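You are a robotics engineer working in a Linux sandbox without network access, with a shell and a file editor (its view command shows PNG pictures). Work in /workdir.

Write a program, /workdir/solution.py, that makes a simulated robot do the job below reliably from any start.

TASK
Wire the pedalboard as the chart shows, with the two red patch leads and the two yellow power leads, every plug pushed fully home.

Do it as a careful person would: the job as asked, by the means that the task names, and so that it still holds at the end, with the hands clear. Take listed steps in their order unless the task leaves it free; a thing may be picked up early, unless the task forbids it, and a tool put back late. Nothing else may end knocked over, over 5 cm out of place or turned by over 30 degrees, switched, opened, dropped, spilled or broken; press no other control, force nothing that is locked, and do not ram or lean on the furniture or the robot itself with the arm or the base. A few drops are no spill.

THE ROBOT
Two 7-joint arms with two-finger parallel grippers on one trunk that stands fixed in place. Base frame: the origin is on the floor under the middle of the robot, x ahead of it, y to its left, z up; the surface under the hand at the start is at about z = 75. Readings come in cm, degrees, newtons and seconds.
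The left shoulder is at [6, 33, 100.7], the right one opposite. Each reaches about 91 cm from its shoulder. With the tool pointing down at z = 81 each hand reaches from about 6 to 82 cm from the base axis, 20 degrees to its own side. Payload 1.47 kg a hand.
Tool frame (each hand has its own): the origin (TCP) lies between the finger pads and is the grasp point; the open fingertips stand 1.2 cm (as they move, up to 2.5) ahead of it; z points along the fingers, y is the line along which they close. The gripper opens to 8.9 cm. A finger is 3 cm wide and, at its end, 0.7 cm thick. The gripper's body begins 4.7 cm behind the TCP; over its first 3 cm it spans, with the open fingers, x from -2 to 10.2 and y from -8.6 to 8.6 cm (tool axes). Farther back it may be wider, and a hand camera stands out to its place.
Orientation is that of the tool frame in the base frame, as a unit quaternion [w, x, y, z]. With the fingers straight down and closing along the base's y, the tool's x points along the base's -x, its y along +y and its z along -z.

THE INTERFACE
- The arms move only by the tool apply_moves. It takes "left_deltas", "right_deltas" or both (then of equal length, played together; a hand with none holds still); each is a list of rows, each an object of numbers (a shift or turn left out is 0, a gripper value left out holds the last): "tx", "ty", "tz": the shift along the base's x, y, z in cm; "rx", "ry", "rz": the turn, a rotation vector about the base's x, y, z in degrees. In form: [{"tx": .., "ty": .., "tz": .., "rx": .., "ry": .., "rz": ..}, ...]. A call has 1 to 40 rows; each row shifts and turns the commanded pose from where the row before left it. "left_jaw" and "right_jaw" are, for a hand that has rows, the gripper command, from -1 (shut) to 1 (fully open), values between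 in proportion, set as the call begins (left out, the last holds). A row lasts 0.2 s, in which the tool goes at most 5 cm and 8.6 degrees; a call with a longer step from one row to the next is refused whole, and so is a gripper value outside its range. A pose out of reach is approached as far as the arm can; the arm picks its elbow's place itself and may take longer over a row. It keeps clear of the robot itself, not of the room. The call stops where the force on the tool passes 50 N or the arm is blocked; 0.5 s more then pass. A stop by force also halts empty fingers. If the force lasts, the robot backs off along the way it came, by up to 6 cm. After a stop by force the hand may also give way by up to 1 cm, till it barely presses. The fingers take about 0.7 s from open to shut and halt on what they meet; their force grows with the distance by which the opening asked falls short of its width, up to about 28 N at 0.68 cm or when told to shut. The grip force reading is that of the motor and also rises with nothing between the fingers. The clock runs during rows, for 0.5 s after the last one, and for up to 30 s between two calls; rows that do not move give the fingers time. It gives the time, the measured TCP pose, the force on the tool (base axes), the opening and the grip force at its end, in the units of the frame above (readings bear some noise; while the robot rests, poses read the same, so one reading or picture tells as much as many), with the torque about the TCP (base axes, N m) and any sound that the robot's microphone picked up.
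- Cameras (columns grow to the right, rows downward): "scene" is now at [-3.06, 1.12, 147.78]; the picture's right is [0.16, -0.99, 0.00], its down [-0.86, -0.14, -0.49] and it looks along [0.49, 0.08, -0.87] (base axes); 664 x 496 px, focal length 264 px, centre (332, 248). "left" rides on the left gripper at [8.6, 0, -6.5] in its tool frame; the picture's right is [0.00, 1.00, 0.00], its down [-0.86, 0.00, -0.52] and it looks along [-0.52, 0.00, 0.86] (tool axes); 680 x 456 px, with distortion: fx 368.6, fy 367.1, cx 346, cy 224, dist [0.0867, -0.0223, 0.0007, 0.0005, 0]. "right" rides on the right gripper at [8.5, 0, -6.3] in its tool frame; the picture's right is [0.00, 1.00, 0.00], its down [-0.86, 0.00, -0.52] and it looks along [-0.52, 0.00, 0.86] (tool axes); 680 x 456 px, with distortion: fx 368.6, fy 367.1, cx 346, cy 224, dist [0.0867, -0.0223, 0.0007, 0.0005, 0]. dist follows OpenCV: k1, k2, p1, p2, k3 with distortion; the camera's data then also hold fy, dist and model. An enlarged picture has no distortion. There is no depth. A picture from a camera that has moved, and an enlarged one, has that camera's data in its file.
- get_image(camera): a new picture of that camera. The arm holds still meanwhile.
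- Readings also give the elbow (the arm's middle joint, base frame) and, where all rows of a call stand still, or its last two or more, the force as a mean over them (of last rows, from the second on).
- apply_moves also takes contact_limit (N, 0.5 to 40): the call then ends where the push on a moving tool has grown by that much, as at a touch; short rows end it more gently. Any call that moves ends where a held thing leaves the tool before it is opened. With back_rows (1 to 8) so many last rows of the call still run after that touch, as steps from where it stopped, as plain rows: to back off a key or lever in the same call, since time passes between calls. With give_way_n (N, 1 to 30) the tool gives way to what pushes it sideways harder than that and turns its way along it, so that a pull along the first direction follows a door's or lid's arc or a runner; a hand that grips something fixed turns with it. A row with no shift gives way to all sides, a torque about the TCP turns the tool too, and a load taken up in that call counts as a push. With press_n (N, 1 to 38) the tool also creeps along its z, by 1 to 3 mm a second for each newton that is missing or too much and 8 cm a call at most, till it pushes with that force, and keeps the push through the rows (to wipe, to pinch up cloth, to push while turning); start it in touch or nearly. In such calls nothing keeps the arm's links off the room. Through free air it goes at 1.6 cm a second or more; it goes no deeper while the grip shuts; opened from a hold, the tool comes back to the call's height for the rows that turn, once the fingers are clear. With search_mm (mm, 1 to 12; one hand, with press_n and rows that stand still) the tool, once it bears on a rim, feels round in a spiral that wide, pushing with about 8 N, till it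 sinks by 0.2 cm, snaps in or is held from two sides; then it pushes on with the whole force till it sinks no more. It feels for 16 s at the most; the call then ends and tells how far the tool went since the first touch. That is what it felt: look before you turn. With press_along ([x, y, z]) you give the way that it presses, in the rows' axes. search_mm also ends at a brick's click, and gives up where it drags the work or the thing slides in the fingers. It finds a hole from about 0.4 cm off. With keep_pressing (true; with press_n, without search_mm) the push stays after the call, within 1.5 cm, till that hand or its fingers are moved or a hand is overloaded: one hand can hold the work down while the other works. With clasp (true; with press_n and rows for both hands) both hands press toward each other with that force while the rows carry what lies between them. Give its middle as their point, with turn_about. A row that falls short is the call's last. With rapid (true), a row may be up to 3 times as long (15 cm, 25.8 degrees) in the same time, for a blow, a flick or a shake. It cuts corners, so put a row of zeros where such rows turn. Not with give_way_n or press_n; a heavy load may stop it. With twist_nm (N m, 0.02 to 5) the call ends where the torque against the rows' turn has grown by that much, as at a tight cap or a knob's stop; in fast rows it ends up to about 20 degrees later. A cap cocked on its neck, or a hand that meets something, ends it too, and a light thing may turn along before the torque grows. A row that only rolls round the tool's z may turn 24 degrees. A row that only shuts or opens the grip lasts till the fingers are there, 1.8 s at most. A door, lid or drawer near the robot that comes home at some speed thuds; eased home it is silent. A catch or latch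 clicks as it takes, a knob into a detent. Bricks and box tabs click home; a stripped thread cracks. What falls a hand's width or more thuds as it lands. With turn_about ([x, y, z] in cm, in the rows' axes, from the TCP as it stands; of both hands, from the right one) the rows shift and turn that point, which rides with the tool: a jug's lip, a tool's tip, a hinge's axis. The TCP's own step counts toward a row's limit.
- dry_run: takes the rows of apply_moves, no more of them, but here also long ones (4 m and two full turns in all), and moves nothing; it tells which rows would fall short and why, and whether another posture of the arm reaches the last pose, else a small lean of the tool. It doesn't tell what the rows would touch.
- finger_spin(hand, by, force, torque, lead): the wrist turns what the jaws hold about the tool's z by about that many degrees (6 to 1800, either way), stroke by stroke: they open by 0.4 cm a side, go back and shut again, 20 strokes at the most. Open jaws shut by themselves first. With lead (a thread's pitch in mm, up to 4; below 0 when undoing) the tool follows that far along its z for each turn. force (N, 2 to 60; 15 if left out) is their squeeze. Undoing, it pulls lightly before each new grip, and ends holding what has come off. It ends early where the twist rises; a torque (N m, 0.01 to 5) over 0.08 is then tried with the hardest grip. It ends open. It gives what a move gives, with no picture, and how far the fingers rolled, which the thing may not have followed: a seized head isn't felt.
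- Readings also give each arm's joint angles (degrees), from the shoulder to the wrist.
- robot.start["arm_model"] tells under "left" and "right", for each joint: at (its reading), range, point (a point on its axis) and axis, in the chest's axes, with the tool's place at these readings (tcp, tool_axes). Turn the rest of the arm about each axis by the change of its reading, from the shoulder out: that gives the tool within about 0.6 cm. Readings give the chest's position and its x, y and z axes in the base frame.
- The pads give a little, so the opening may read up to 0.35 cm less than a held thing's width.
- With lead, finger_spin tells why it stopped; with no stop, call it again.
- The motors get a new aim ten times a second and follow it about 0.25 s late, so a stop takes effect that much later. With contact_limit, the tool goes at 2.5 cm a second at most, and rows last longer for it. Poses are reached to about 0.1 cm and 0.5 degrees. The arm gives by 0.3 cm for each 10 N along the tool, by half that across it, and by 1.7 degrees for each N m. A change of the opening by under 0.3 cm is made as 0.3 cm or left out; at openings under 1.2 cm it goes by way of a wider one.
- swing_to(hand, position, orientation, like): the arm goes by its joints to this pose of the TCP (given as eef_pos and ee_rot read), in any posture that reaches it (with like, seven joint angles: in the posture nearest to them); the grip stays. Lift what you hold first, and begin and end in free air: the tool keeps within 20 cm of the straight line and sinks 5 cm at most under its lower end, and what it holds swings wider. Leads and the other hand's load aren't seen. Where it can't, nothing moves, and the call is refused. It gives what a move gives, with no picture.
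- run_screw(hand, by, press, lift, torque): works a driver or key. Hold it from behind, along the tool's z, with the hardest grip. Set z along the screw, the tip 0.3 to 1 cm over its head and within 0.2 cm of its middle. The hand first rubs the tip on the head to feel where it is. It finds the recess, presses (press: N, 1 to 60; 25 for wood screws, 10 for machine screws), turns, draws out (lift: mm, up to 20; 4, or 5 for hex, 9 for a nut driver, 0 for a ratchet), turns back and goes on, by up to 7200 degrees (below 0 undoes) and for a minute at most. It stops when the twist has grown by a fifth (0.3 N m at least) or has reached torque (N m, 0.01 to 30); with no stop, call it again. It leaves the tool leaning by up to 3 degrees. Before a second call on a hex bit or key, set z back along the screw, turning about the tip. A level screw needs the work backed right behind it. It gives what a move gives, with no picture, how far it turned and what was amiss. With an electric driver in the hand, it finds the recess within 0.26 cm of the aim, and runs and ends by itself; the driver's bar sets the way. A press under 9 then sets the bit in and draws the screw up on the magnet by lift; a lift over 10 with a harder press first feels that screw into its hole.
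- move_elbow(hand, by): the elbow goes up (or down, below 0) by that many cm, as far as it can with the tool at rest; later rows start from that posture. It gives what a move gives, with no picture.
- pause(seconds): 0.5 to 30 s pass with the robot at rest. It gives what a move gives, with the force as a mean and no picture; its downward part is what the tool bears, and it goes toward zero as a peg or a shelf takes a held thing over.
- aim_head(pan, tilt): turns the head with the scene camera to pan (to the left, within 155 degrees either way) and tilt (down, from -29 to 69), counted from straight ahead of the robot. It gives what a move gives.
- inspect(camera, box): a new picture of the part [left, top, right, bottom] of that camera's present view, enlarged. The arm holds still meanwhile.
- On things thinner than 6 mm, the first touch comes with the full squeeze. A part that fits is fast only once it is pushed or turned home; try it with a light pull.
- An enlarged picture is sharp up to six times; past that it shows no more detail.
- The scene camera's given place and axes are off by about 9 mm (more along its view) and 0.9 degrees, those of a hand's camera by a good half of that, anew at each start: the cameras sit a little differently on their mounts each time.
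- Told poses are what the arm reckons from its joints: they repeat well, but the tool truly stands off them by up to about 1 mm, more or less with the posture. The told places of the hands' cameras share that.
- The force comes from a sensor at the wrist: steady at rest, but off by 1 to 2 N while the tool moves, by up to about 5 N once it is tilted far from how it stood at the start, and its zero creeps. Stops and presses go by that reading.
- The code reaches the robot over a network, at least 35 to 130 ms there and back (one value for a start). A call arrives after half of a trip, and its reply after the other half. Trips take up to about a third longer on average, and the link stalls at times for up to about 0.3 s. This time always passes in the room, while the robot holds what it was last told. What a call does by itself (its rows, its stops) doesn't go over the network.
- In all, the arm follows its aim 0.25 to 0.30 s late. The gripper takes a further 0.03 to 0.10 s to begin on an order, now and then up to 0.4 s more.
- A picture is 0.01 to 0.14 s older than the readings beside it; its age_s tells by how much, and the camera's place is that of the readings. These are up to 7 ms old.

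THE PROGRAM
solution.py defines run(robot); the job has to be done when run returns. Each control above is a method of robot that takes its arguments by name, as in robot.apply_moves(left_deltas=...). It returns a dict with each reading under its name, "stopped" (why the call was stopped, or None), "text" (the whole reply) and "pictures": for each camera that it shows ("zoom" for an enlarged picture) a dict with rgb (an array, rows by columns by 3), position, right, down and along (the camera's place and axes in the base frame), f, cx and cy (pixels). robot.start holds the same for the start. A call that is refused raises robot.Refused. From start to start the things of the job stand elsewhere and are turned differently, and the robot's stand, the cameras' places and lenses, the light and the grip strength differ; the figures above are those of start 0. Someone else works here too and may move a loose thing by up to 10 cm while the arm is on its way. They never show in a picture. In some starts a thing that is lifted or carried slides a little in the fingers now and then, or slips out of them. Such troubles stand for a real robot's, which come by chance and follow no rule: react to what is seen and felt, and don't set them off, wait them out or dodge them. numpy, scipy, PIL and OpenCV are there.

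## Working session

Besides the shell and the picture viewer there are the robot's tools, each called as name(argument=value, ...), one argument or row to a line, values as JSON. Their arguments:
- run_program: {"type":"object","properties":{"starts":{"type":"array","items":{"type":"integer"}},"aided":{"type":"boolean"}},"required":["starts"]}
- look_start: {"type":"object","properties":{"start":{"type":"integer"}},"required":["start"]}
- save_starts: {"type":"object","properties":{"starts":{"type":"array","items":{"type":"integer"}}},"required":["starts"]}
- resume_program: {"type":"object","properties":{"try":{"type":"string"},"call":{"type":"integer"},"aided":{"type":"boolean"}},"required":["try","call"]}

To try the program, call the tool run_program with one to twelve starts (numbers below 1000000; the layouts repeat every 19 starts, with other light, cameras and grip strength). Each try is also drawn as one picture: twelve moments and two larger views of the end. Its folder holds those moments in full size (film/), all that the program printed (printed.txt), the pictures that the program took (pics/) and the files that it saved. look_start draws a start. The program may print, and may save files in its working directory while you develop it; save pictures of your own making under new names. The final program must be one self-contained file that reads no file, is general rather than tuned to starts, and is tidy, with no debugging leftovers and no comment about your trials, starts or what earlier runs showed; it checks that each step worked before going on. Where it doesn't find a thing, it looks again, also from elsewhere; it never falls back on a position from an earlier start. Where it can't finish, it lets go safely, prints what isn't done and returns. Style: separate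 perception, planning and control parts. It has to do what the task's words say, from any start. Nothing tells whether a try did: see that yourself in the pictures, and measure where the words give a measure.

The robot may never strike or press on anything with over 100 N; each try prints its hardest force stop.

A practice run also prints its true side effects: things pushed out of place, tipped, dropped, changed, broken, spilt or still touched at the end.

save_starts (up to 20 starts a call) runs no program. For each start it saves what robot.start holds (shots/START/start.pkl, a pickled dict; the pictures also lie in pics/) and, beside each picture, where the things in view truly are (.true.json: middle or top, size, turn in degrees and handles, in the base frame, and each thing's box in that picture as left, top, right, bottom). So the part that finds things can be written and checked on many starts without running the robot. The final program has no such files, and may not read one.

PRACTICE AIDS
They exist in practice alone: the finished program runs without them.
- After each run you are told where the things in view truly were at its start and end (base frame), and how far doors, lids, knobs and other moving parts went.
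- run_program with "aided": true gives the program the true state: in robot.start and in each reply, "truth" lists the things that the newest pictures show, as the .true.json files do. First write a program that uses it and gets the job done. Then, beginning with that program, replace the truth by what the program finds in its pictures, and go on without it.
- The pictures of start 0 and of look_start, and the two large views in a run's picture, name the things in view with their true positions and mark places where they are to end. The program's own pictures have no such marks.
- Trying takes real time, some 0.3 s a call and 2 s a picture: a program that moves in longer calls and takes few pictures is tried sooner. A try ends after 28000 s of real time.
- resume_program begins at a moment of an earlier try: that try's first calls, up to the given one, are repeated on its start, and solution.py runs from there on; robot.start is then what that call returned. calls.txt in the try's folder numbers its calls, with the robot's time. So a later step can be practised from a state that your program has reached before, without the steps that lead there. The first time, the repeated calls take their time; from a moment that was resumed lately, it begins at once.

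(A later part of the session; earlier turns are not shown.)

```bash
cd /workdir; cat src/e_plan.py
```

```text
# ======================================================================================
# Planning: which plug next, with which hand, and by which way
#
# The cables are springy and the plugs roll. A short red lead is wired one end after the other.
# A long yellow one would whip about, so it is drawn out and then held by both its plugs.
# ======================================================================================

SHOULDERS = {hand: np.array([6.0, 33.0 * SIDE[hand], 100.7]) for hand in HANDS}
EASY_YAW = {hand: -40.0 * SIDE[hand] for hand in HANDS}      # the middle of a wrist's range
PARKED = {hand: Pose(np.array([30.0, 48.0 * SIDE[hand], 108.0]), -70.0 * SIDE[hand])
          for hand in HANDS}
PARKED_JOINTS = [15.0, -47.0, -29.0, 130.0, -21.0, 92.0, -77.0]      # with the elbow drawn back
HOVER_HEIGHT = 13.5       # of the TCP: the fingertips pass over the knobs
CARRY_HEIGHT = 18.0       # of the TCP: a held lead's cable passes over the others
LOW_TIPS = 0.1            # height of the fingertips in a grasp on the table
HIGH_TIPS = 0.45          # the same where they have to shut above a cable
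STAND_OFF = 1.5           # between a plug's tip and its socket before it goes in
HANG_HEIGHT = 41.0        # of the TCP: a long lead hangs clear of the table
TRAIL = 28.0              # how far behind the carrying hand a long lead's far plug is dragged
STRETCH = 32.5            # the same where the held plug lies in line with the cable
SLACK = 3.4               # how far one plug of a lying lead moves before the other one follows

# Points on the hand, with the fingers nearly shut: toward the camera, across, above the tips.
HAND_POINTS = np.array(
    [(x, side * y, h)
     for h, depth, y in ((0, 1.5, 2.1), (3, 1.6, 3.3), (5, 2.0, 4.3), (7.2, 2.0, 4.7))
     for x in (-depth, 0, depth) for side in (-1, -0.5, 0, 0.5, 1)]
    + [(x, y, 7.4) for x in (4, 6, 8, 10.3) for y in (-2.6, 0, 2.6)])


@dataclass
class Grasp:
    """A hand's pose on a lead's plug or, without one, in its bend; and the fingers' opening.

    A grasp is `backward` where the plug's tip points away from the hand's camera.
    """
    lead: Lead
    plug: Plug
    hand: str
    pose: Pose
    opening: float
    backward: bool
    cost: float

    @property
    def socket(self):
        return self.plug and self.plug.socket


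@dataclass
class Step:
    """Take hold of a lead, carry it along `way`, and put each hand's plug into its socket.

    Without sockets the way ends on the table; without a way the plug is only pushed on in its
    socket. `spot` is where the way is to leave the lead's other plug.
    """
    grasp: Grasp
    way: list
    cost: float
    sockets: dict = None
    spot: np.ndarray = None


# ---- poses ----

def hover_pose(board, pose, height=HOVER_HEIGHT):
    return pose.at_height(board.table + height)


def grasp_pose(point, yaw, tips):
    """The pose with the fingers round a point and their tips at the level `tips`."""
    return Pose(np.r_[point[:2], tips + FINGER_REACH], yaw)


def grip_point(plug):
    return plug.at(plug.kind.barrel - GRIP_SETBACK)


def plug_in_hand(plug, pose):
    """A plug in the frame of the tool that has shut on it, centred between the pads."""
    neck, axis = (plug.neck - pose.position) @ pose.axes, plug.axis @ pose.axes
    return Plug(plug.kind, neck * [1, 0, 1], unit(axis * [1, 0, 1]))


def aimed_pose(board, hand, held, socket, distance=STAND_OFF):
    """The tool pose that points a held plug straight at a socket, its tip that far from it.

    At a far socket the hand leans toward its shoulder, which only rolls the plug.
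    """
    facing, hole = np.sign(held.axis[0]), board.socket(socket)
    yaw = EASY_YAW[hand] + wrap(board.yaw + 90 * (1 - facing) - EASY_YAW[hand])
    lean = -25.0 * facing * SIDE[hand] * ramp(gap(hole, SHOULDERS[hand]), 65, 75)
    pose = Pose(np.zeros(3), yaw, facing * np.degrees(np.arcsin(held.axis[2])), lean)
    return pose.shifted(hole - distance * board.inward - pose.place(held).tip)


def viewing_pose(target, yaw, tilt, distance):
    """The tool pose from which the hand's camera looks at a point from that distance."""
    axes = Pose(target, yaw, tilt).axes
    return Pose(target - axes @ (distance * CAMERA_AXES[2] + CAMERA), yaw, tilt)


def watching_pose(board, hand, socket):
    """The pose from which a hand sees a socket and the plug before it from the side."""
    side = SIDE[hand]
    pose = Pose(board.at(18.0, SOCKETS[socket][0] + 28.5 * side, SOCKET_HEIGHT + 19.0),
                board.yaw + 90 * side, -20.0)
    return pose.shifted(-pose.axes @ CAMERA)


def calibration_pose(board, hand, number):
    """One of six poses from which a hand's camera sees the sockets from different sides."""
    along, turn, tilt, distance = ((0, 0, -25, 30), (0, 0, -22, 19), (3, 45, -15, 20),
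                                   (3, -15, -15, 20), (-5, 0, -2, 24), (0, 25, -30, 24))[number]
    side = SIDE[hand]
    middle = np.clip(10 * side - board.y / 2, -16, 16)
    return viewing_pose(board.at(0, middle + along * side, SOCKET_HEIGHT),
                        board.yaw + (turn - 180) * side, tilt, distance)


def overview_pose(board, hand):
    """The pose from which a hand's camera sees the table before the board."""
    return viewing_pose(board.at(5.0, 11.0 * SIDE[hand]), board.yaw - 180 * SIDE[hand], 0.0, 48.0)


def way_between(board, start, goal):
    """Back from the board, up, across and down again."""
    back = start.shifted(-board.inward * max(0.0, 5.5 - board.local(start.position)[0]))
    return [back] + [hover_pose(board, pose, CARRY_HEIGHT) for pose in (back, goal)] + [goal]


# ---- what an arm can reach, and where the fingers have room ----

def reach_strain(hand, places):
    """How hard places are to reach with the fingers down: 0 at ease, 1 at about the limit."""
    distance = gap(places, SHOULDERS[hand])
    furthest = np.interp(places[..., 2], (85, 105, 120), (71, 64, 52))
    return np.maximum(np.maximum((distance - furthest + 14) / 14, (32 - distance) / 10), 0)


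def reach_cost(hand, places):
    effort = reach_strain(hand, places)
    return 3 * effort ** 2 + 25 * ramp(effort, 0.8, 1.1)


def strain(hand, pose):
    """How awkward a pose is for an arm and its wrist, on the same scale."""
    below_wrist = pose.position - 25.0 * pose.axes[:, 2] * [1, 1, 0]
    return max(reach_strain(hand, below_wrist), (abs(pose.yaw - EASY_YAW[hand]) - 110) / 55)


def wrist_poses(point, yaw, tips):
    """The hands and poses in reach that lay the fingers along a line, also the other way round."""
    for hand, halves in itertools.product(HANDS, range(-2, 3)):
        pose = grasp_pose(point, wrap(yaw) + 180.0 * halves, tips)
        if strain(hand, pose) < 1.2:
            yield hand, pose, halves % 2 == 1


def board_clearance(survey, pose):
    """Least distance between a hand that stands on the table and the board with its plugs."""
    points = (pose.position - UP * FINGER_REACH + HAND_POINTS[:, :1] * heading(pose.yaw)
              + HAND_POINTS[:, 1:2] * heading(pose.yaw + 90) + HAND_POINTS[:, 2:] * UP)
    u, v, h = survey.board.local(points).T
    least = np.maximum(u - 0.3, abs(v) - BOARD_HALF_LENGTH).min()
    for name in survey.proud:
        place, kind = SOCKETS[name]
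        outside = [u - kind.barrel - kind.boot, abs(v - place) - kind.radius,
                   h - SOCKET_HEIGHT - kind.radius]
        least = min(least, np.max(outside, axis=0).min())
    return least


def lead_chain(lead):
    """Points along a whole lead, from tip to tip, with their radii."""
    kind = lead.kind
    along = np.arange(-kind.boot, kind.barrel + kind.shaft, 0.4)
    radii = np.where((along < 0) | (along > kind.barrel), kind.shaft_radius, kind.radius)
    ends = [np.c_[plug.at(along), radii] for plug in lead.plugs]
    cable = np.c_[lead.cable, np.full(len(lead.cable), kind.cable_radius)]
    return np.concatenate([end[::-1] for end in ends[:1]] + [cable] + ends[1:])


def clutter(survey, without=None, near=None, spare=0.0):
    """Points on all leads, with their radii; left out are a lead, or its part round a point.

    The height of a cable in the air isn't seen, so it counts twice along the line of sight.
    """
    parts, table = [np.zeros((0, 4))], survey.board.table
    for lead in survey.leads:
        chain = lead_chain(lead)
        if lead is without:
            if near is None:
                continue
            run = np.r_[0, np.cumsum(gap(chain[1:], chain[:-1]))]
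            nearest = np.linalg.norm(chain[:, :3] - near, axis=1).argmin()
            chain = chain[abs(run - run[nearest]) > spare]
        aloft = chain[(chain[:, 2] > table + 0.4) & (chain[:, 3] < 0.25)]
        higher = np.minimum(aloft[:, 2:3] + 3, table + SOCKET_HEIGHT)
        parts += [chain, np.c_[survey.view.onto(aloft[:, :3], higher), aloft[:, 3]]]
    return np.concatenate(parts)


def loose_plugs(survey, without):
    """The middles of the plugs that lie on the table, but for those of one lead."""
    return np.reshape([grip_point(plug) for lead in survey.leads if lead is not without
                       for plug in lead.plugs if not plug.socket], (-1, 3))


def nearest_gap(places, things):
    return np.min(gap(places[..., None, :], things), axis=-1, initial=9.0)


def finger_room(things, point, yaw, opening, tips):
    """Least distance between things and the patch that the fingers come down on and sweep."""
    things = things[things[:, 2] + things[:, 3] > tips]
    offsets = things[:, :3] - point
    along = abs(offsets @ heading(yaw)) - FINGER_HALF_WIDTH
    across = abs(offsets @ heading(yaw + 90)) - opening / 2 - FINGER_THICKNESS
    outside = np.hypot(np.maximum(along, 0), np.maximum(across, 0))
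    return np.min(outside + np.minimum(np.maximum(along, across), 0) - things[:, 3], initial=5.0)


def ground_cost(survey, things, places):
    """What it costs to have a plug lie at each of these places: 0 in the clear."""
    u, v, _ = np.moveaxis(survey.board.local(places), -1, 0)
    room, brink = nearest_gap(places, things), survey.table.look_up(survey.table.inland, places)
    return (8 * ramp(room, 5.0, 1.5) + ramp(room, 9.0, 5.0) + 8 * ramp(brink, 5.0, 2.0)
            + ramp(u, 13, 9) + 12 * ramp(u, 8, 4) + 12 * ramp(abs(v), 22, 30))


def open_ground(survey, things):
    """Places before the board, and the cost of having a plug at each."""
    places = survey.board.at(*(grid.ravel() for grid in np.mgrid[10:25.0, -26:26.0]))
    return places, ground_cost(survey, things, places)


# ---- grasps ----

def standing_grasps(survey, lead, plug, point, yaw, tips, opening, cost):
    """The grasps with the fingers at a place on the table that keep the hand off the board."""
    grasps = []
    for hand, pose, backward in wrist_poses(point, yaw, survey.board.table + tips):
        margin = board_clearance(survey, pose)
        if margin > 0.4:
            extra = 2 * ramp(margin, 1.5, 0.4) + 3 * strain(hand, pose) ** 2
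            grasps.append(Grasp(lead, plug, hand, pose, opening, backward, cost + extra))
    return grasps


def plug_grasps(survey, lead, plug):
    """The ways to take a plug by its barrel, on the table or in its socket.

    In a tight place a finger comes down close beside it, and may roll a neighbour aside a little.
    """
    kind, point, yaw = plug.kind, grip_point(plug), yaw_of(plug.axis)
    things = clutter(survey, lead, point, kind.shaft + GRIP_SETBACK + 0.5)
    things, fits = things[gap(things, point) < 5], []
    if plug.socket:
        tips, opening = SOCKET_HEIGHT - kind.radius - 0.2, 2 * kind.radius + 1.0
        room = finger_room(things, point, yaw, opening, survey.board.table + tips)
        return [Grasp(lead, plug, hand, pose, opening, backward,
                      6 * ramp(room, 0.3, -0.5) + 3 * strain(hand, pose) ** 2)
                for hand, pose, backward in wrist_poses(point, yaw, survey.board.table + tips)]
    for tips, left, right in itertools.product((LOW_TIPS, min(HIGH_TIPS, kind.radius - 0.11)),
                                               (0.7, 0.4, 0.15), (0.7, 0.4, 0.15)):
        middle = point + (left - right) / 2 * heading(yaw + 90)
        opening = 2 * kind.radius + left + right
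        room = finger_room(things, middle, yaw, opening, survey.board.table + tips)
        cost = (2 * ramp(room, 1.0, 0.2) + 6 * ramp(room, 0.2, -0.2) + 2 * (tips > LOW_TIPS)
                + ramp(np.array([left, right]), 0.7, 0.15) ** 2 @ (1.5, 1.5))
        fits += [(middle, yaw, tips, opening, cost)] * bool(room > -0.2)
    return fits and standing_grasps(survey, lead, plug, *min(fits, key=lambda fit: fit[-1]))


def middle_of(lead):
    """The point between a lead's plugs."""
    return np.mean([grip_point(plug) for plug in lead.plugs], axis=0)


def bend_of(lead):
    """The point of a lead's cable that lies furthest from its plugs."""
    return lead.cable[gap(lead.cable, middle_of(lead)).argmax()]


def hooks(survey, lead):
    """The ways to stand the shut fingers inside the bend of a lead that lies doubled."""
    bend, things = bend_of(lead), clutter(survey)
    if gap(lead.cable[[0, -1]], bend).min() < 0.25 * lead.kind.cable:
        return []
    yaw = yaw_of(bend - middle_of(lead))
    points = [bend - back * heading(yaw) + aside * heading(yaw + 90)
              for back in (2.8, 3.6, 4.4) for aside in (0, -0.7, 0.7)]
    costs = [8 * ramp(finger_room(things, point, yaw, 0.0, survey.board.table), 1.0, 0.0) ** 2
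             for point in points]
    return standing_grasps(survey, lead, None, points[np.argmin(costs)], yaw, LOW_TIPS, 0.0,
                           min(costs)) * bool(min(costs) < 8)


def start_pose(board, grasp):
    """Where a hand's way begins: on the table, or before the socket that it has drawn from."""
    way_out = bool(grasp.socket) * (STAND_OFF + grasp.lead.kind.shaft)
    return grasp.pose.shifted(-way_out * board.inward)


# ---- steps that wire a lead ----

def winding(lead, plug):
    """How far a lead turns in all, from its other end to this plug's tip (left is positive)."""
    path = np.r_[lead.cable_from(plug)[::-1], [plug.tip]]
    return wrap(np.diff(yaw_of(np.diff(path, axis=0)))).sum()


def aimings(survey, lead, plug, socket):
    """The grasps that can bring a plug before a socket, each with the pose there and a cost."""
    for grasp in plug_grasps(survey, lead, plug):
        aimed = aimed_pose(survey.board, grasp.hand, plug_in_hand(plug, grasp.pose), socket)
        effort = strain(grasp.hand, aimed.shifted(survey.board.inward * (STAND_OFF + 2)))
        if effort < 1.3:
            yield grasp, aimed, (grasp.cost + 3 * grasp.backward + 3 * effort ** 2
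                                 + 0.1 * abs(aimed.lean) + gap(plug.neck, aimed.position) / 15)


def finishes(survey, lead, plug, socket):
    """The ways to put in the loose plug of a lead whose other end is in."""
    for grasp, aimed, cost in aimings(survey, lead, plug, socket):
        twisted = abs(winding(lead, plug) + aimed.yaw - grasp.pose.yaw) > 360
< truncated lines 328-412 >
....board.yaw + 90 * SIDE[hand]
    spots, along = board.at(*(grid.ravel() for grid in np.mgrid[10:25.0, -34:27.0])), heading(yaw)
    tops = spots + 3.0 * along + HANG_HEIGHT * UP
    ends = spots + STRETCH * along + CARRY_HEIGHT * UP
    costs = (np.mean([ground_cost(survey, things, spots + on * along) for on in (-5, 0, 0, 5)], 0)
             + 0.08 * gap(tops, start.position)
             + 8 * ramp(nearest_gap(spots, np.reshape(tried, (-1, 3))), 6.0, 2.0)
             + reach_cost(hand, tops) + reach_cost(hand, ends) + reach_cost(OTHER[hand], spots))
    best, lifted = costs.argmin(), lifted_pose(board, start)
    top = Pose(tops[best], yaw)
    rising = lifted.shifted((top.position - lifted.position) * [0.3, 0.3, 0.65])
    way = [lifted, rising, top, top.shifted(-7 * UP), Pose(ends[best], yaw)]
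    return way, spots[best], costs[best]


def touching(survey, lead):
    """The kinds of the loose leads that lie on or under this one."""
    return [other.kind for other in survey.leads if other is not lead and not other.sockets
            and nearest_gap(lead_chain(lead), lead_chain(other)).min() < 0.8]


def two_handed(survey, lead, plug, link):
    """The ways to begin a long lead at this plug, for both hands to wire it together.

    It ends up as a plain loop where the hand takes the end that curls toward its own side.
    """
    sockets = dict(zip(HANDS, sorted(link, key=lambda name: -SOCKETS[name][0])))
    turning = winding(lead, plug)
    doubled = len(lead.plugs) == 2 and not lead.sockets and 140 < abs(turning) < 220
    for grasp in plug_grasps(survey, lead, plug):
        if grasp.backward:
            continue
        first, effort = way_out(survey, grasp)
        effort += grasp.cost + 8 * len(touching(survey, lead))
        way, spot, cost = hanging_out(survey, lead, grasp.hand, first[-1])
        cost += 4 + 3 * (doubled and SIDE[grasp.hand] * turning > 0)
        yield Step(grasp, first + way, effort + cost, sockets, spot)
        if doubled:
            way, spot, cost = drawing_out(survey, lead, grasp, first[-1])
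            yield Step(grasp, first + way, effort + cost, sockets, spot)


def far_end(survey, spot, others):
    """The yellow lead and plug seen at about `spot` that aren't of the `others`; else two Nones."""
    strangers = [plug for lead in others for plug in lead.plugs]
    seen = [(gap(grip_point(plug), spot) + 8 * (len(lead.plugs) - 1), lead, plug)
            for lead in survey.leads if lead.kind is POWER and not lead.sockets
            for plug in lead.plugs if not any(same_plug(plug, other) for other in strangers)]
    distance, lead, plug = min(seen, key=lambda entry: entry[0], default=(np.inf, None, None))
    return (lead, plug) if distance < 20 else (None, None)


def second_grasps(survey, lead, plug, hand, partner):
    """A hand's grasps on a plug that keep well to its side of the other hand's pose, best first."""
    def extent(pose):
        ends = pose.position + np.outer((0, 7), heading(pose.yaw))
        return SIDE[hand] * survey.board.local(ends)[:, 1]

    grasps = [replace(grasp, cost=grasp.cost + 4 * grasp.backward)
              for grasp in plug_grasps(survey, lead, plug)
              if grasp.hand == hand and extent(grasp.pose).min() - extent(partner).max() > 13]
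    return sorted(grasps, key=lambda grasp: grasp.cost)


def span(link):
    return abs(SOCKETS[link[0]][0] - SOCKETS[link[1]][0])


def loop_ground(board, link):
    """Points of the table that a link's lead will hang over."""
    (left, kind), (right, _) = SOCKETS[link[0]], SOCKETS[link[1]]
    reach = 4 + np.sqrt(kind.cable ** 2 - span(link) ** 2) / 2
    across = np.linspace(left, right, int(span(link)))
    return board.at(*np.meshgrid(np.arange(4, reach), across)).reshape(-1, 3)


def open_links(survey, links):
    """The links that no lead makes yet."""
    return [link for link in links
            if not any(set(lead.sockets) == set(link) for lead in survey.leads)]


def wait_cost(link, todo):
    """Short links come first, so that the long leads come to lie on top; above all the red."""
    low, high = sorted(SOCKETS[name][0] for name in link)
    return sum(16.0 if SOCKETS[other[0]][1] is JACK and low < SOCKETS[other[0]][0] < high else 3.0
               for other in todo if span(other) < span(link) - 1)


def haul_cost(survey, lead, link, todo):
    """What it costs in carrying to give that link to this lead rather than to the other one."""
    def haul(lead, link):
        return gap(lead.cable.mean(0), sum(map(survey.board.socket, link)) / 2) ** 2 / 100

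    costs = [haul(lead, link) + haul(other, second) - haul(lead, second) - haul(other, link)
             for other in survey.leads if other is not lead and other.kind is lead.kind
             for second in todo if second != link and SOCKETS[second[0]][1] is lead.kind]
    return np.clip(max(costs, default=0.0), 0, 8)


def patch_ground(board, links):
    """Points of the table that the red leads hang over, once they are wired."""
    return np.reshape([loop_ground(board, link) for link in links
                       if SOCKETS[link[0]][1] is JACK], (-1, 3))


def burial_cost(survey, lead, link, links):
    """What it costs that this link's lead will hang over others that have yet to be taken.

    A yellow lead can be towed out from under a red one, as long as its bend stays within reach.
    """
    board, ground, cost = survey.board, loop_ground(survey.board, link), 0.0
    for other in survey.leads:
        if other is lead or other.sockets:
            continue
        if lead.kind is POWER:
            cost += 24 * ramp(nearest_gap(lead_chain(other), ground), 1.5, 0.5).mean() ** 0.5
        elif other.kind is POWER:
            bend = bend_of(other)
            free = nearest_gap(bend, patch_ground(board, links)) > 6 and board.local(bend)[1] < 25
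            nearest = min(nearest_gap(grip_point(plug), ground) for plug in other.plugs)
            cost += (7 if free else 25) * ramp(nearest, 2.8, 1.8)
    return cost


def wiring_steps(survey, links):
    """Steps that finish a lead, begin one, or begin a begun one anew, each with an extra cost."""
    todo, begun = open_links(survey, links), any(len(lead.sockets) == 1 for lead in survey.leads)
    for lead, link in itertools.product(survey.leads, todo):
        if (SOCKETS[link[0]][1] is not lead.kind or len(lead.sockets) == 2
                or any(name in survey.proud and name not in lead.sockets for name in link)):
            continue
        choice = (wait_cost(link, todo) + haul_cost(survey, lead, link, todo)
                  + burial_cost(survey, lead, link, links))
        for plug in lead.plugs:
            extra = choice + (9 if plug.socket else 25 * begun)
            if lead.sockets and not plug.socket:
                extra, steps = 0, [step for socket, mate in (link, link[::-1]) if mate in lead.sockets
                                   for step in finishes(survey, lead, plug, socket)]
            elif lead.kind is POWER:
                steps = two_handed(survey, lead, plug, link)
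            else:
                steps = [*layings(survey, lead, plug, *link), *layings(survey, lead, plug, *link[::-1])]
            yield from ((step, extra) for step in steps)


# ---- steps that clear the way ----

def carried(points, start, ends, turns):
    """Where points go with a hand that goes from `start` to each of `ends`, turning by `turns`."""
    level, angles = (points - start) * [1, 1, 0], np.radians(turns)[:, None, None]
    return (points - level + (ends - start)[:, None]
            + level * np.cos(angles) + np.cross(UP, level) * np.sin(angles))


def outline(lead):
    """The places of a lead's plugs and, last, of its bend."""
    return np.array([grip_point(plug) for plug in lead.plugs] + [bend_of(lead)])


def trailings(grasp):
    """Straight pulls with a hook: the hand's ends and turns, and the lead's outline after each.

    The lead swings in behind the hook as a trailer does.
    """
    start, lead = grasp.pose.position, grasp.lead
    aside, length = (grid.ravel() for grid in np.mgrid[-60:61:10.0, 4:25:2.0])
    way = heading(yaw_of(start - middle_of(lead)) + aside)
    lag = np.arctan(np.tan(np.radians(aside / 2)) * np.exp(-length / (0.35 * lead.kind.cable)))
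    ends, turns = start + length[:, None] * way, aside - 2 * np.degrees(lag)
    return ends + way, turns, carried(outline(lead), start, ends, turns)


def nudgings(grasp):
    """Straight moves of a held plug: the hand's ends and turns, and the lead's outline after each.

    The rest of the lead follows half the turn, and lags by its slack.
    """
    start, before = grasp.pose.position, outline(grasp.lead)
    x, y, turns = (grid.ravel() for grid in np.mgrid[-12:13:1.5, -12:13:1.5, -40:41:40.0])
    ends = start + np.c_[x, y, np.zeros_like(x)]
    moves = carried(before, start, ends, turns / 2) - before
    slack = np.minimum(np.linalg.norm(moves, axis=-1), SLACK * (gap(before, start) > 1))
    return ends, turns, before + moves - slack[..., None] * unit(moves)


def lying_cost(survey, lead, things, outlines):
    """What it costs to have a lead lie in each of these outlines: 0 in the clear."""
    plugs, bends = outlines[:, :-1], outlines[:, -1]
    legs, (u, v, _) = np.linspace(plugs.mean(1), bends, 5)[1:], survey.board.local(bends).T
    return (ground_cost(survey, things, plugs).sum(1)
            + 4 * ramp(gap(plugs[:, 0], plugs[:, -1]), 4, 2)
            + 4 * ramp(nearest_gap(legs, things), 4.0, 2.0).max(0)
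            + 6 * ramp(nearest_gap(legs, loose_plugs(survey, lead)), 6.0, 4.0).max(0)
            + 12 * ramp(u, 6, 3) + 12 * ramp(-v, 35, 40))


def fall_risk(survey, outlines):
    """What it costs that a towed lead, which may stray from its outline, could go over the edge."""
    brink = survey.table.look_up(survey.table.inland, outlines)
    return 15 * ramp(brink[:, :-1], 7, 3).max(1) + 10 * ramp(brink[:, -1], 6, 1)


def tows(survey, lead, reserved):
    """The ways to drag a loose lead low over the table, clear of all else and of `reserved` points."""
    board, things = survey.board, clutter(survey, lead)[::2, :3]
    avoided, before = np.r_[things, reserved], outline(lead)[None]
    present = lying_cost(survey, lead, avoided, before)
    for grasp in hooks(survey, lead) + [grasp for plug in lead.plugs
                                        for grasp in plug_grasps(survey, lead, plug)]:
        start = grasp.pose.shifted(0.3 * UP * bool(grasp.plug))
        ends, turns, outlines = nudgings(grasp) if grasp.plug else trailings(grasp)
        costs, length = lying_cost(survey, lead, avoided, outlines), gap(ends, start.position)
        track, dragged = np.linspace(start.position, ends, 7)[1:], ramp(length, SLACK, 2 * SLACK)
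        costs += (20 * ramp(present - costs, 7, 2) + (0.3 if grasp.plug else 0.1) * length
                  + 0.02 * abs(turns) + 8 * ramp(nearest_gap(track, things), 3.0, 1.0).max(0)
                  + dragged * (18 * len(touching(survey, lead)) + fall_risk(survey, outlines))
                  + 20 * (survey.table.look_up(survey.table.inland, ends) < 3)
                  + reach_cost(grasp.hand, ends) + 4 * ramp(board.local(ends)[:, 1], 24, 30))
        best = costs.argmin()
        end = Pose(ends[best] * [1, 1, 0] + start.position * UP, start.yaw + turns[best])
        eased = end.shifted(1.5 * unit(start.position - end.position))
        way = [start, end] if grasp.plug else [start, end, eased, eased.shifted(6 * UP)]
        if board_clearance(survey, end) > 1 and strain(grasp.hand, end) < 1.2:
            yield Step(grasp, way, costs[best] + grasp.cost)


def blocked_plugs(survey, lead):
    """The red plugs on the table that can't be taken only because this lead lies in the way."""
    without = replace(survey, leads=[other for other in survey.leads if other is not lead])
    return [plug for other in without.leads if other.kind is JACK for plug in other.plugs
            if not any(plug_grasps(survey, other, end) for end in other.plugs if not end.socket)
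            and not plug.socket and plug_grasps(without, other, plug)]


def clearing_steps(survey, links):
    """Steps that tow a loose lead which lies badly or is in the way, each with an extra cost."""
    todo, begun = open_links(survey, links), any(len(lead.sockets) == 1 for lead in survey.leads)
    for lead in survey.leads:
        if lead.sockets or not any(SOCKETS[link[0]][1] is lead.kind for link in todo):
            continue
        blocked = np.reshape([grip_point(plug) for plug in blocked_plugs(survey, lead)], (-1, 3))
        extra = 5 + 14 * (begun and not len(blocked))
        if lead.kind is JACK:
            extra += 18 * any(plug_grasps(survey, lead, plug) for plug in lead.plugs)
        yield from ((step, extra) for step in
                    tows(survey, lead, np.r_[blocked, patch_ground(survey.board, todo)]))


def touching_pose(survey):
    """A hand and a pose with its fingertips on the barest part of the table."""
    places, _ = open_ground(survey, clutter(survey))
    brink = survey.table.look_up(survey.table.inland, places)
    place = places[np.minimum(nearest_gap(places, clutter(survey)), brink).argmax()]
    hand = min(HANDS, key=lambda hand: reach_strain(hand, place))
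    return hand, grasp_pose(place, PARKED[hand].yaw, survey.board.table)


def resting_way(survey, lead, pose):
    """The way on which a hand lays the plug that it holds on clear table close by."""
    places, costs = open_ground(survey, clutter(survey, lead))
    place = places[(costs + 0.4 * gap(places, pose.position)).argmin()]
    return way_between(survey.board, pose, grasp_pose(place, pose.yaw, survey.board.table + 0.4))


# ---- the choice ----

def repeat_cost(step, old):
    """What a step costs on top for being like one that has been taken and has led back here."""
    new_pose, old_pose = step.grasp.pose, old.grasp.pose
    same_place = gap(new_pose.position, old_pose.position) < 1.5
    same_hold = step.grasp.hand == old.grasp.hand and abs(new_pose.yaw - old_pose.yaw) < 30
    if step.spot is not None and step.grasp.socket:
        return 3 * (old.spot is not None and gap(step.spot, old.spot) < 5) + same_place * same_hold
    return 3 * same_place * (1 + same_hold) + 2 * (not step.sockets and not old.sockets)


def next_steps(survey, links, unseated, taken):
    """All steps that may help now, best first; `unseated` are sockets whose plugs aren't home."""
    options = [(Step(grasp, [], grasp.cost, {grasp.hand: plug.socket}), -20)
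               for lead in survey.leads for plug in lead.plugs if plug.socket in unseated
               for grasp in plug_grasps(survey, lead, plug)]
    options += [*wiring_steps(survey, links), *clearing_steps(survey, links)]
    steps = [replace(step, cost=step.cost + extra + sum(repeat_cost(step, old) for old in taken))
             for step, extra in options]
    return sorted(steps, key=lambda step: step.cost)
```

```bash
cd /workdir; sed -n 325,415p src/e_plan.py
```

```text
    """The ways to put in the loose plug of a lead whose other end is in."""
    for grasp, aimed, cost in aimings(survey, lead, plug, socket):
        twisted = abs(winding(lead, plug) + aimed.yaw - grasp.pose.yaw) > 360
        way = way_between(survey.board, grasp.pose, aimed)
        yield Step(grasp, way, cost + 3 * twisted, {grasp.hand: socket})


def landing_cost(survey, lead, socket, curl):
    """How bad the place is that a short lead's free plug swings to when the other one goes in.

    `curl` is the side to which the cable then bends away from the socket.
    """
    board, things, place = survey.board, clutter(survey, lead), SOCKETS[socket][0]
    rests = [board.at(12.4 + u, place + 13.6 * curl + v) for u in (-1, 0, 1) for v in (-1, 0, 1)]
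    room = np.array([[finger_room(things, rest, board.yaw + 72 * curl, 2.4, board.table + tips)
                      for tips in (LOW_TIPS, HIGH_TIPS)] for rest in rests])
    return ramp(room, 0.4, -0.6).mean(0) @ (6, 12)


def layings(survey, lead, plug, socket, mate):
    """The ways to begin a short lead: hang it up, let its free plug down aside, and plug it in."""
    board, turning, costs = survey.board, winding(lead, plug), {}
    for curl in (1, -1):
        crossed = curl * (SOCKETS[mate][0] - SOCKETS[socket][0]) < 0
        costs[curl] = (landing_cost(survey, lead, socket, curl) + 2.5 * crossed
                       + 12 * ramp(curl * turning, 0, -120))
    for (grasp, aimed, cost), curl in itertools.product(aimings(survey, lead, plug, socket), costs):
        spot = board.at(12.0, SOCKETS[socket][0] + 19 * curl)
        top = replace(aimed, position=spot + 9.0 * board.inward + 32.5 * UP)
        way = [hover_pose(board, start_pose(board, grasp), 24.0), top, top.shifted(-4 * UP),
               aimed.shifted(3 * UP), aimed]
        yield Step(grasp, way, cost + costs[curl] + 3 * strain(grasp.hand, top) ** 2,
                   {grasp.hand: socket}, spot)


def lifted_pose(board, pose):
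    return replace(hover_pose(board, pose, CARRY_HEIGHT), tilt=0.0, lean=0.0)


def way_out(survey, grasp):
    """How a hand first gets its lead out from under wired ones, low over the table; and a cost."""
    board, start, chain = survey.board, start_pose(survey.board, grasp), lead_chain(grasp.lead)
    loops = [other.cable for other in survey.leads if other.sockets and other is not grasp.lead]
    above = [loop for loop in loops if nearest_gap(chain, loop).min() < 0.6]
    if grasp.socket or not above:
        return [start], 0.0
    length = 7.0 + np.max((start.position - np.concatenate(above)) @ board.inward, initial=-7.0)
    way = [start.shifted(2.5 * UP - out * board.inward) for out in (0, length)]
    if nearest_gap(np.linspace(way[0].position, way[1].position), np.concatenate(loops)).min() < 1.2:
        return [start], 14.0
    return way, 2.0


def drawing_out(survey, lead, grasp, start):
    """How a hand can open a long lead that lies doubled, till its far plug lies clear.

    That plug is dragged along once the cable is taut. Gives the way from `start`, the spot that
    the plug ends at, and the cost.
    """
    board, hand, side = survey.board, grasp.hand, SIDE[grasp.hand]
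    far = next(plug for plug in lead.plugs if plug is not grasp.plug)
    out, u, v = (grid.ravel() for grid in np.mgrid[0:19:6.0, 8:27:2.0, 0:49:2.0])
    top, loose = lifted_pose(board, start), loose_plugs(survey, lead)
    bends, ends = top.position - out[:, None] * board.inward, board.at(u, side * v, CARRY_HEIGHT)
    spots, mishap = np.tile(grip_point(far), (len(u), 1)), np.zeros(len(u))
    for places in np.r_[np.linspace(top.position, bends, 5), np.linspace(bends, ends, 14)]:
        pull = (places - spots) * [1, 1, 0]
        drag = np.maximum(np.linalg.norm(pull, axis=1) - TRAIL, 0)
        spots = spots + drag[:, None] * unit(pull)
        mishap = np.maximum(mishap, (drag > 0.5) * ramp(nearest_gap(spots, loose), 4.0, 1.5))
    costs = (ground_cost(survey, clutter(survey, lead), spots) + 5 * mishap
             + 0.08 * gap(spots, far.neck) + 0.12 * out + 0.6 * (TRAIL - gap(spots, ends))
             + 8 * ramp(unit((ends - far.neck) * [1, 1, 0]) @ far.axis, -0.7, 0.0)
             + 10 * ramp(v - side * board.local(spots)[:, 1], 24, 15)
             + reach_cost(hand, bends) + reach_cost(hand, ends) + reach_cost(OTHER[hand], spots))
    best, yaw = costs.argmin(), board.yaw + 60 * side
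    bend = Pose(bends[best], top.yaw + (yaw - top.yaw) * out[best] / 36)
    unopened = abs(winding(lead, grasp.plug) + yaw - start.yaw)
    return ([top, bend, Pose(ends[best], yaw)], spots[best],
            costs[best] + 20 * ramp(unopened, 70, 130))


def hanging_out(survey, lead, hand, start, tried=()):
    """How a hand can hang a long lead up and lay it out straight, however it lay before.

    `tried` are spots where its far plug was no good. Gives the same as `drawing_out`.
    """
    board, things, yaw = survey.board, clutter(survey, lead), survey.board.yaw + 90 * SIDE[hand]
    spots, along = board.at(*(grid.ravel() for grid in np.mgrid[10:25.0, -34:27.0])), heading(yaw)
    tops = spots + 3.0 * along + HANG_HEIGHT * UP
    ends = spots + STRETCH * along + CARRY_HEIGHT * UP
```

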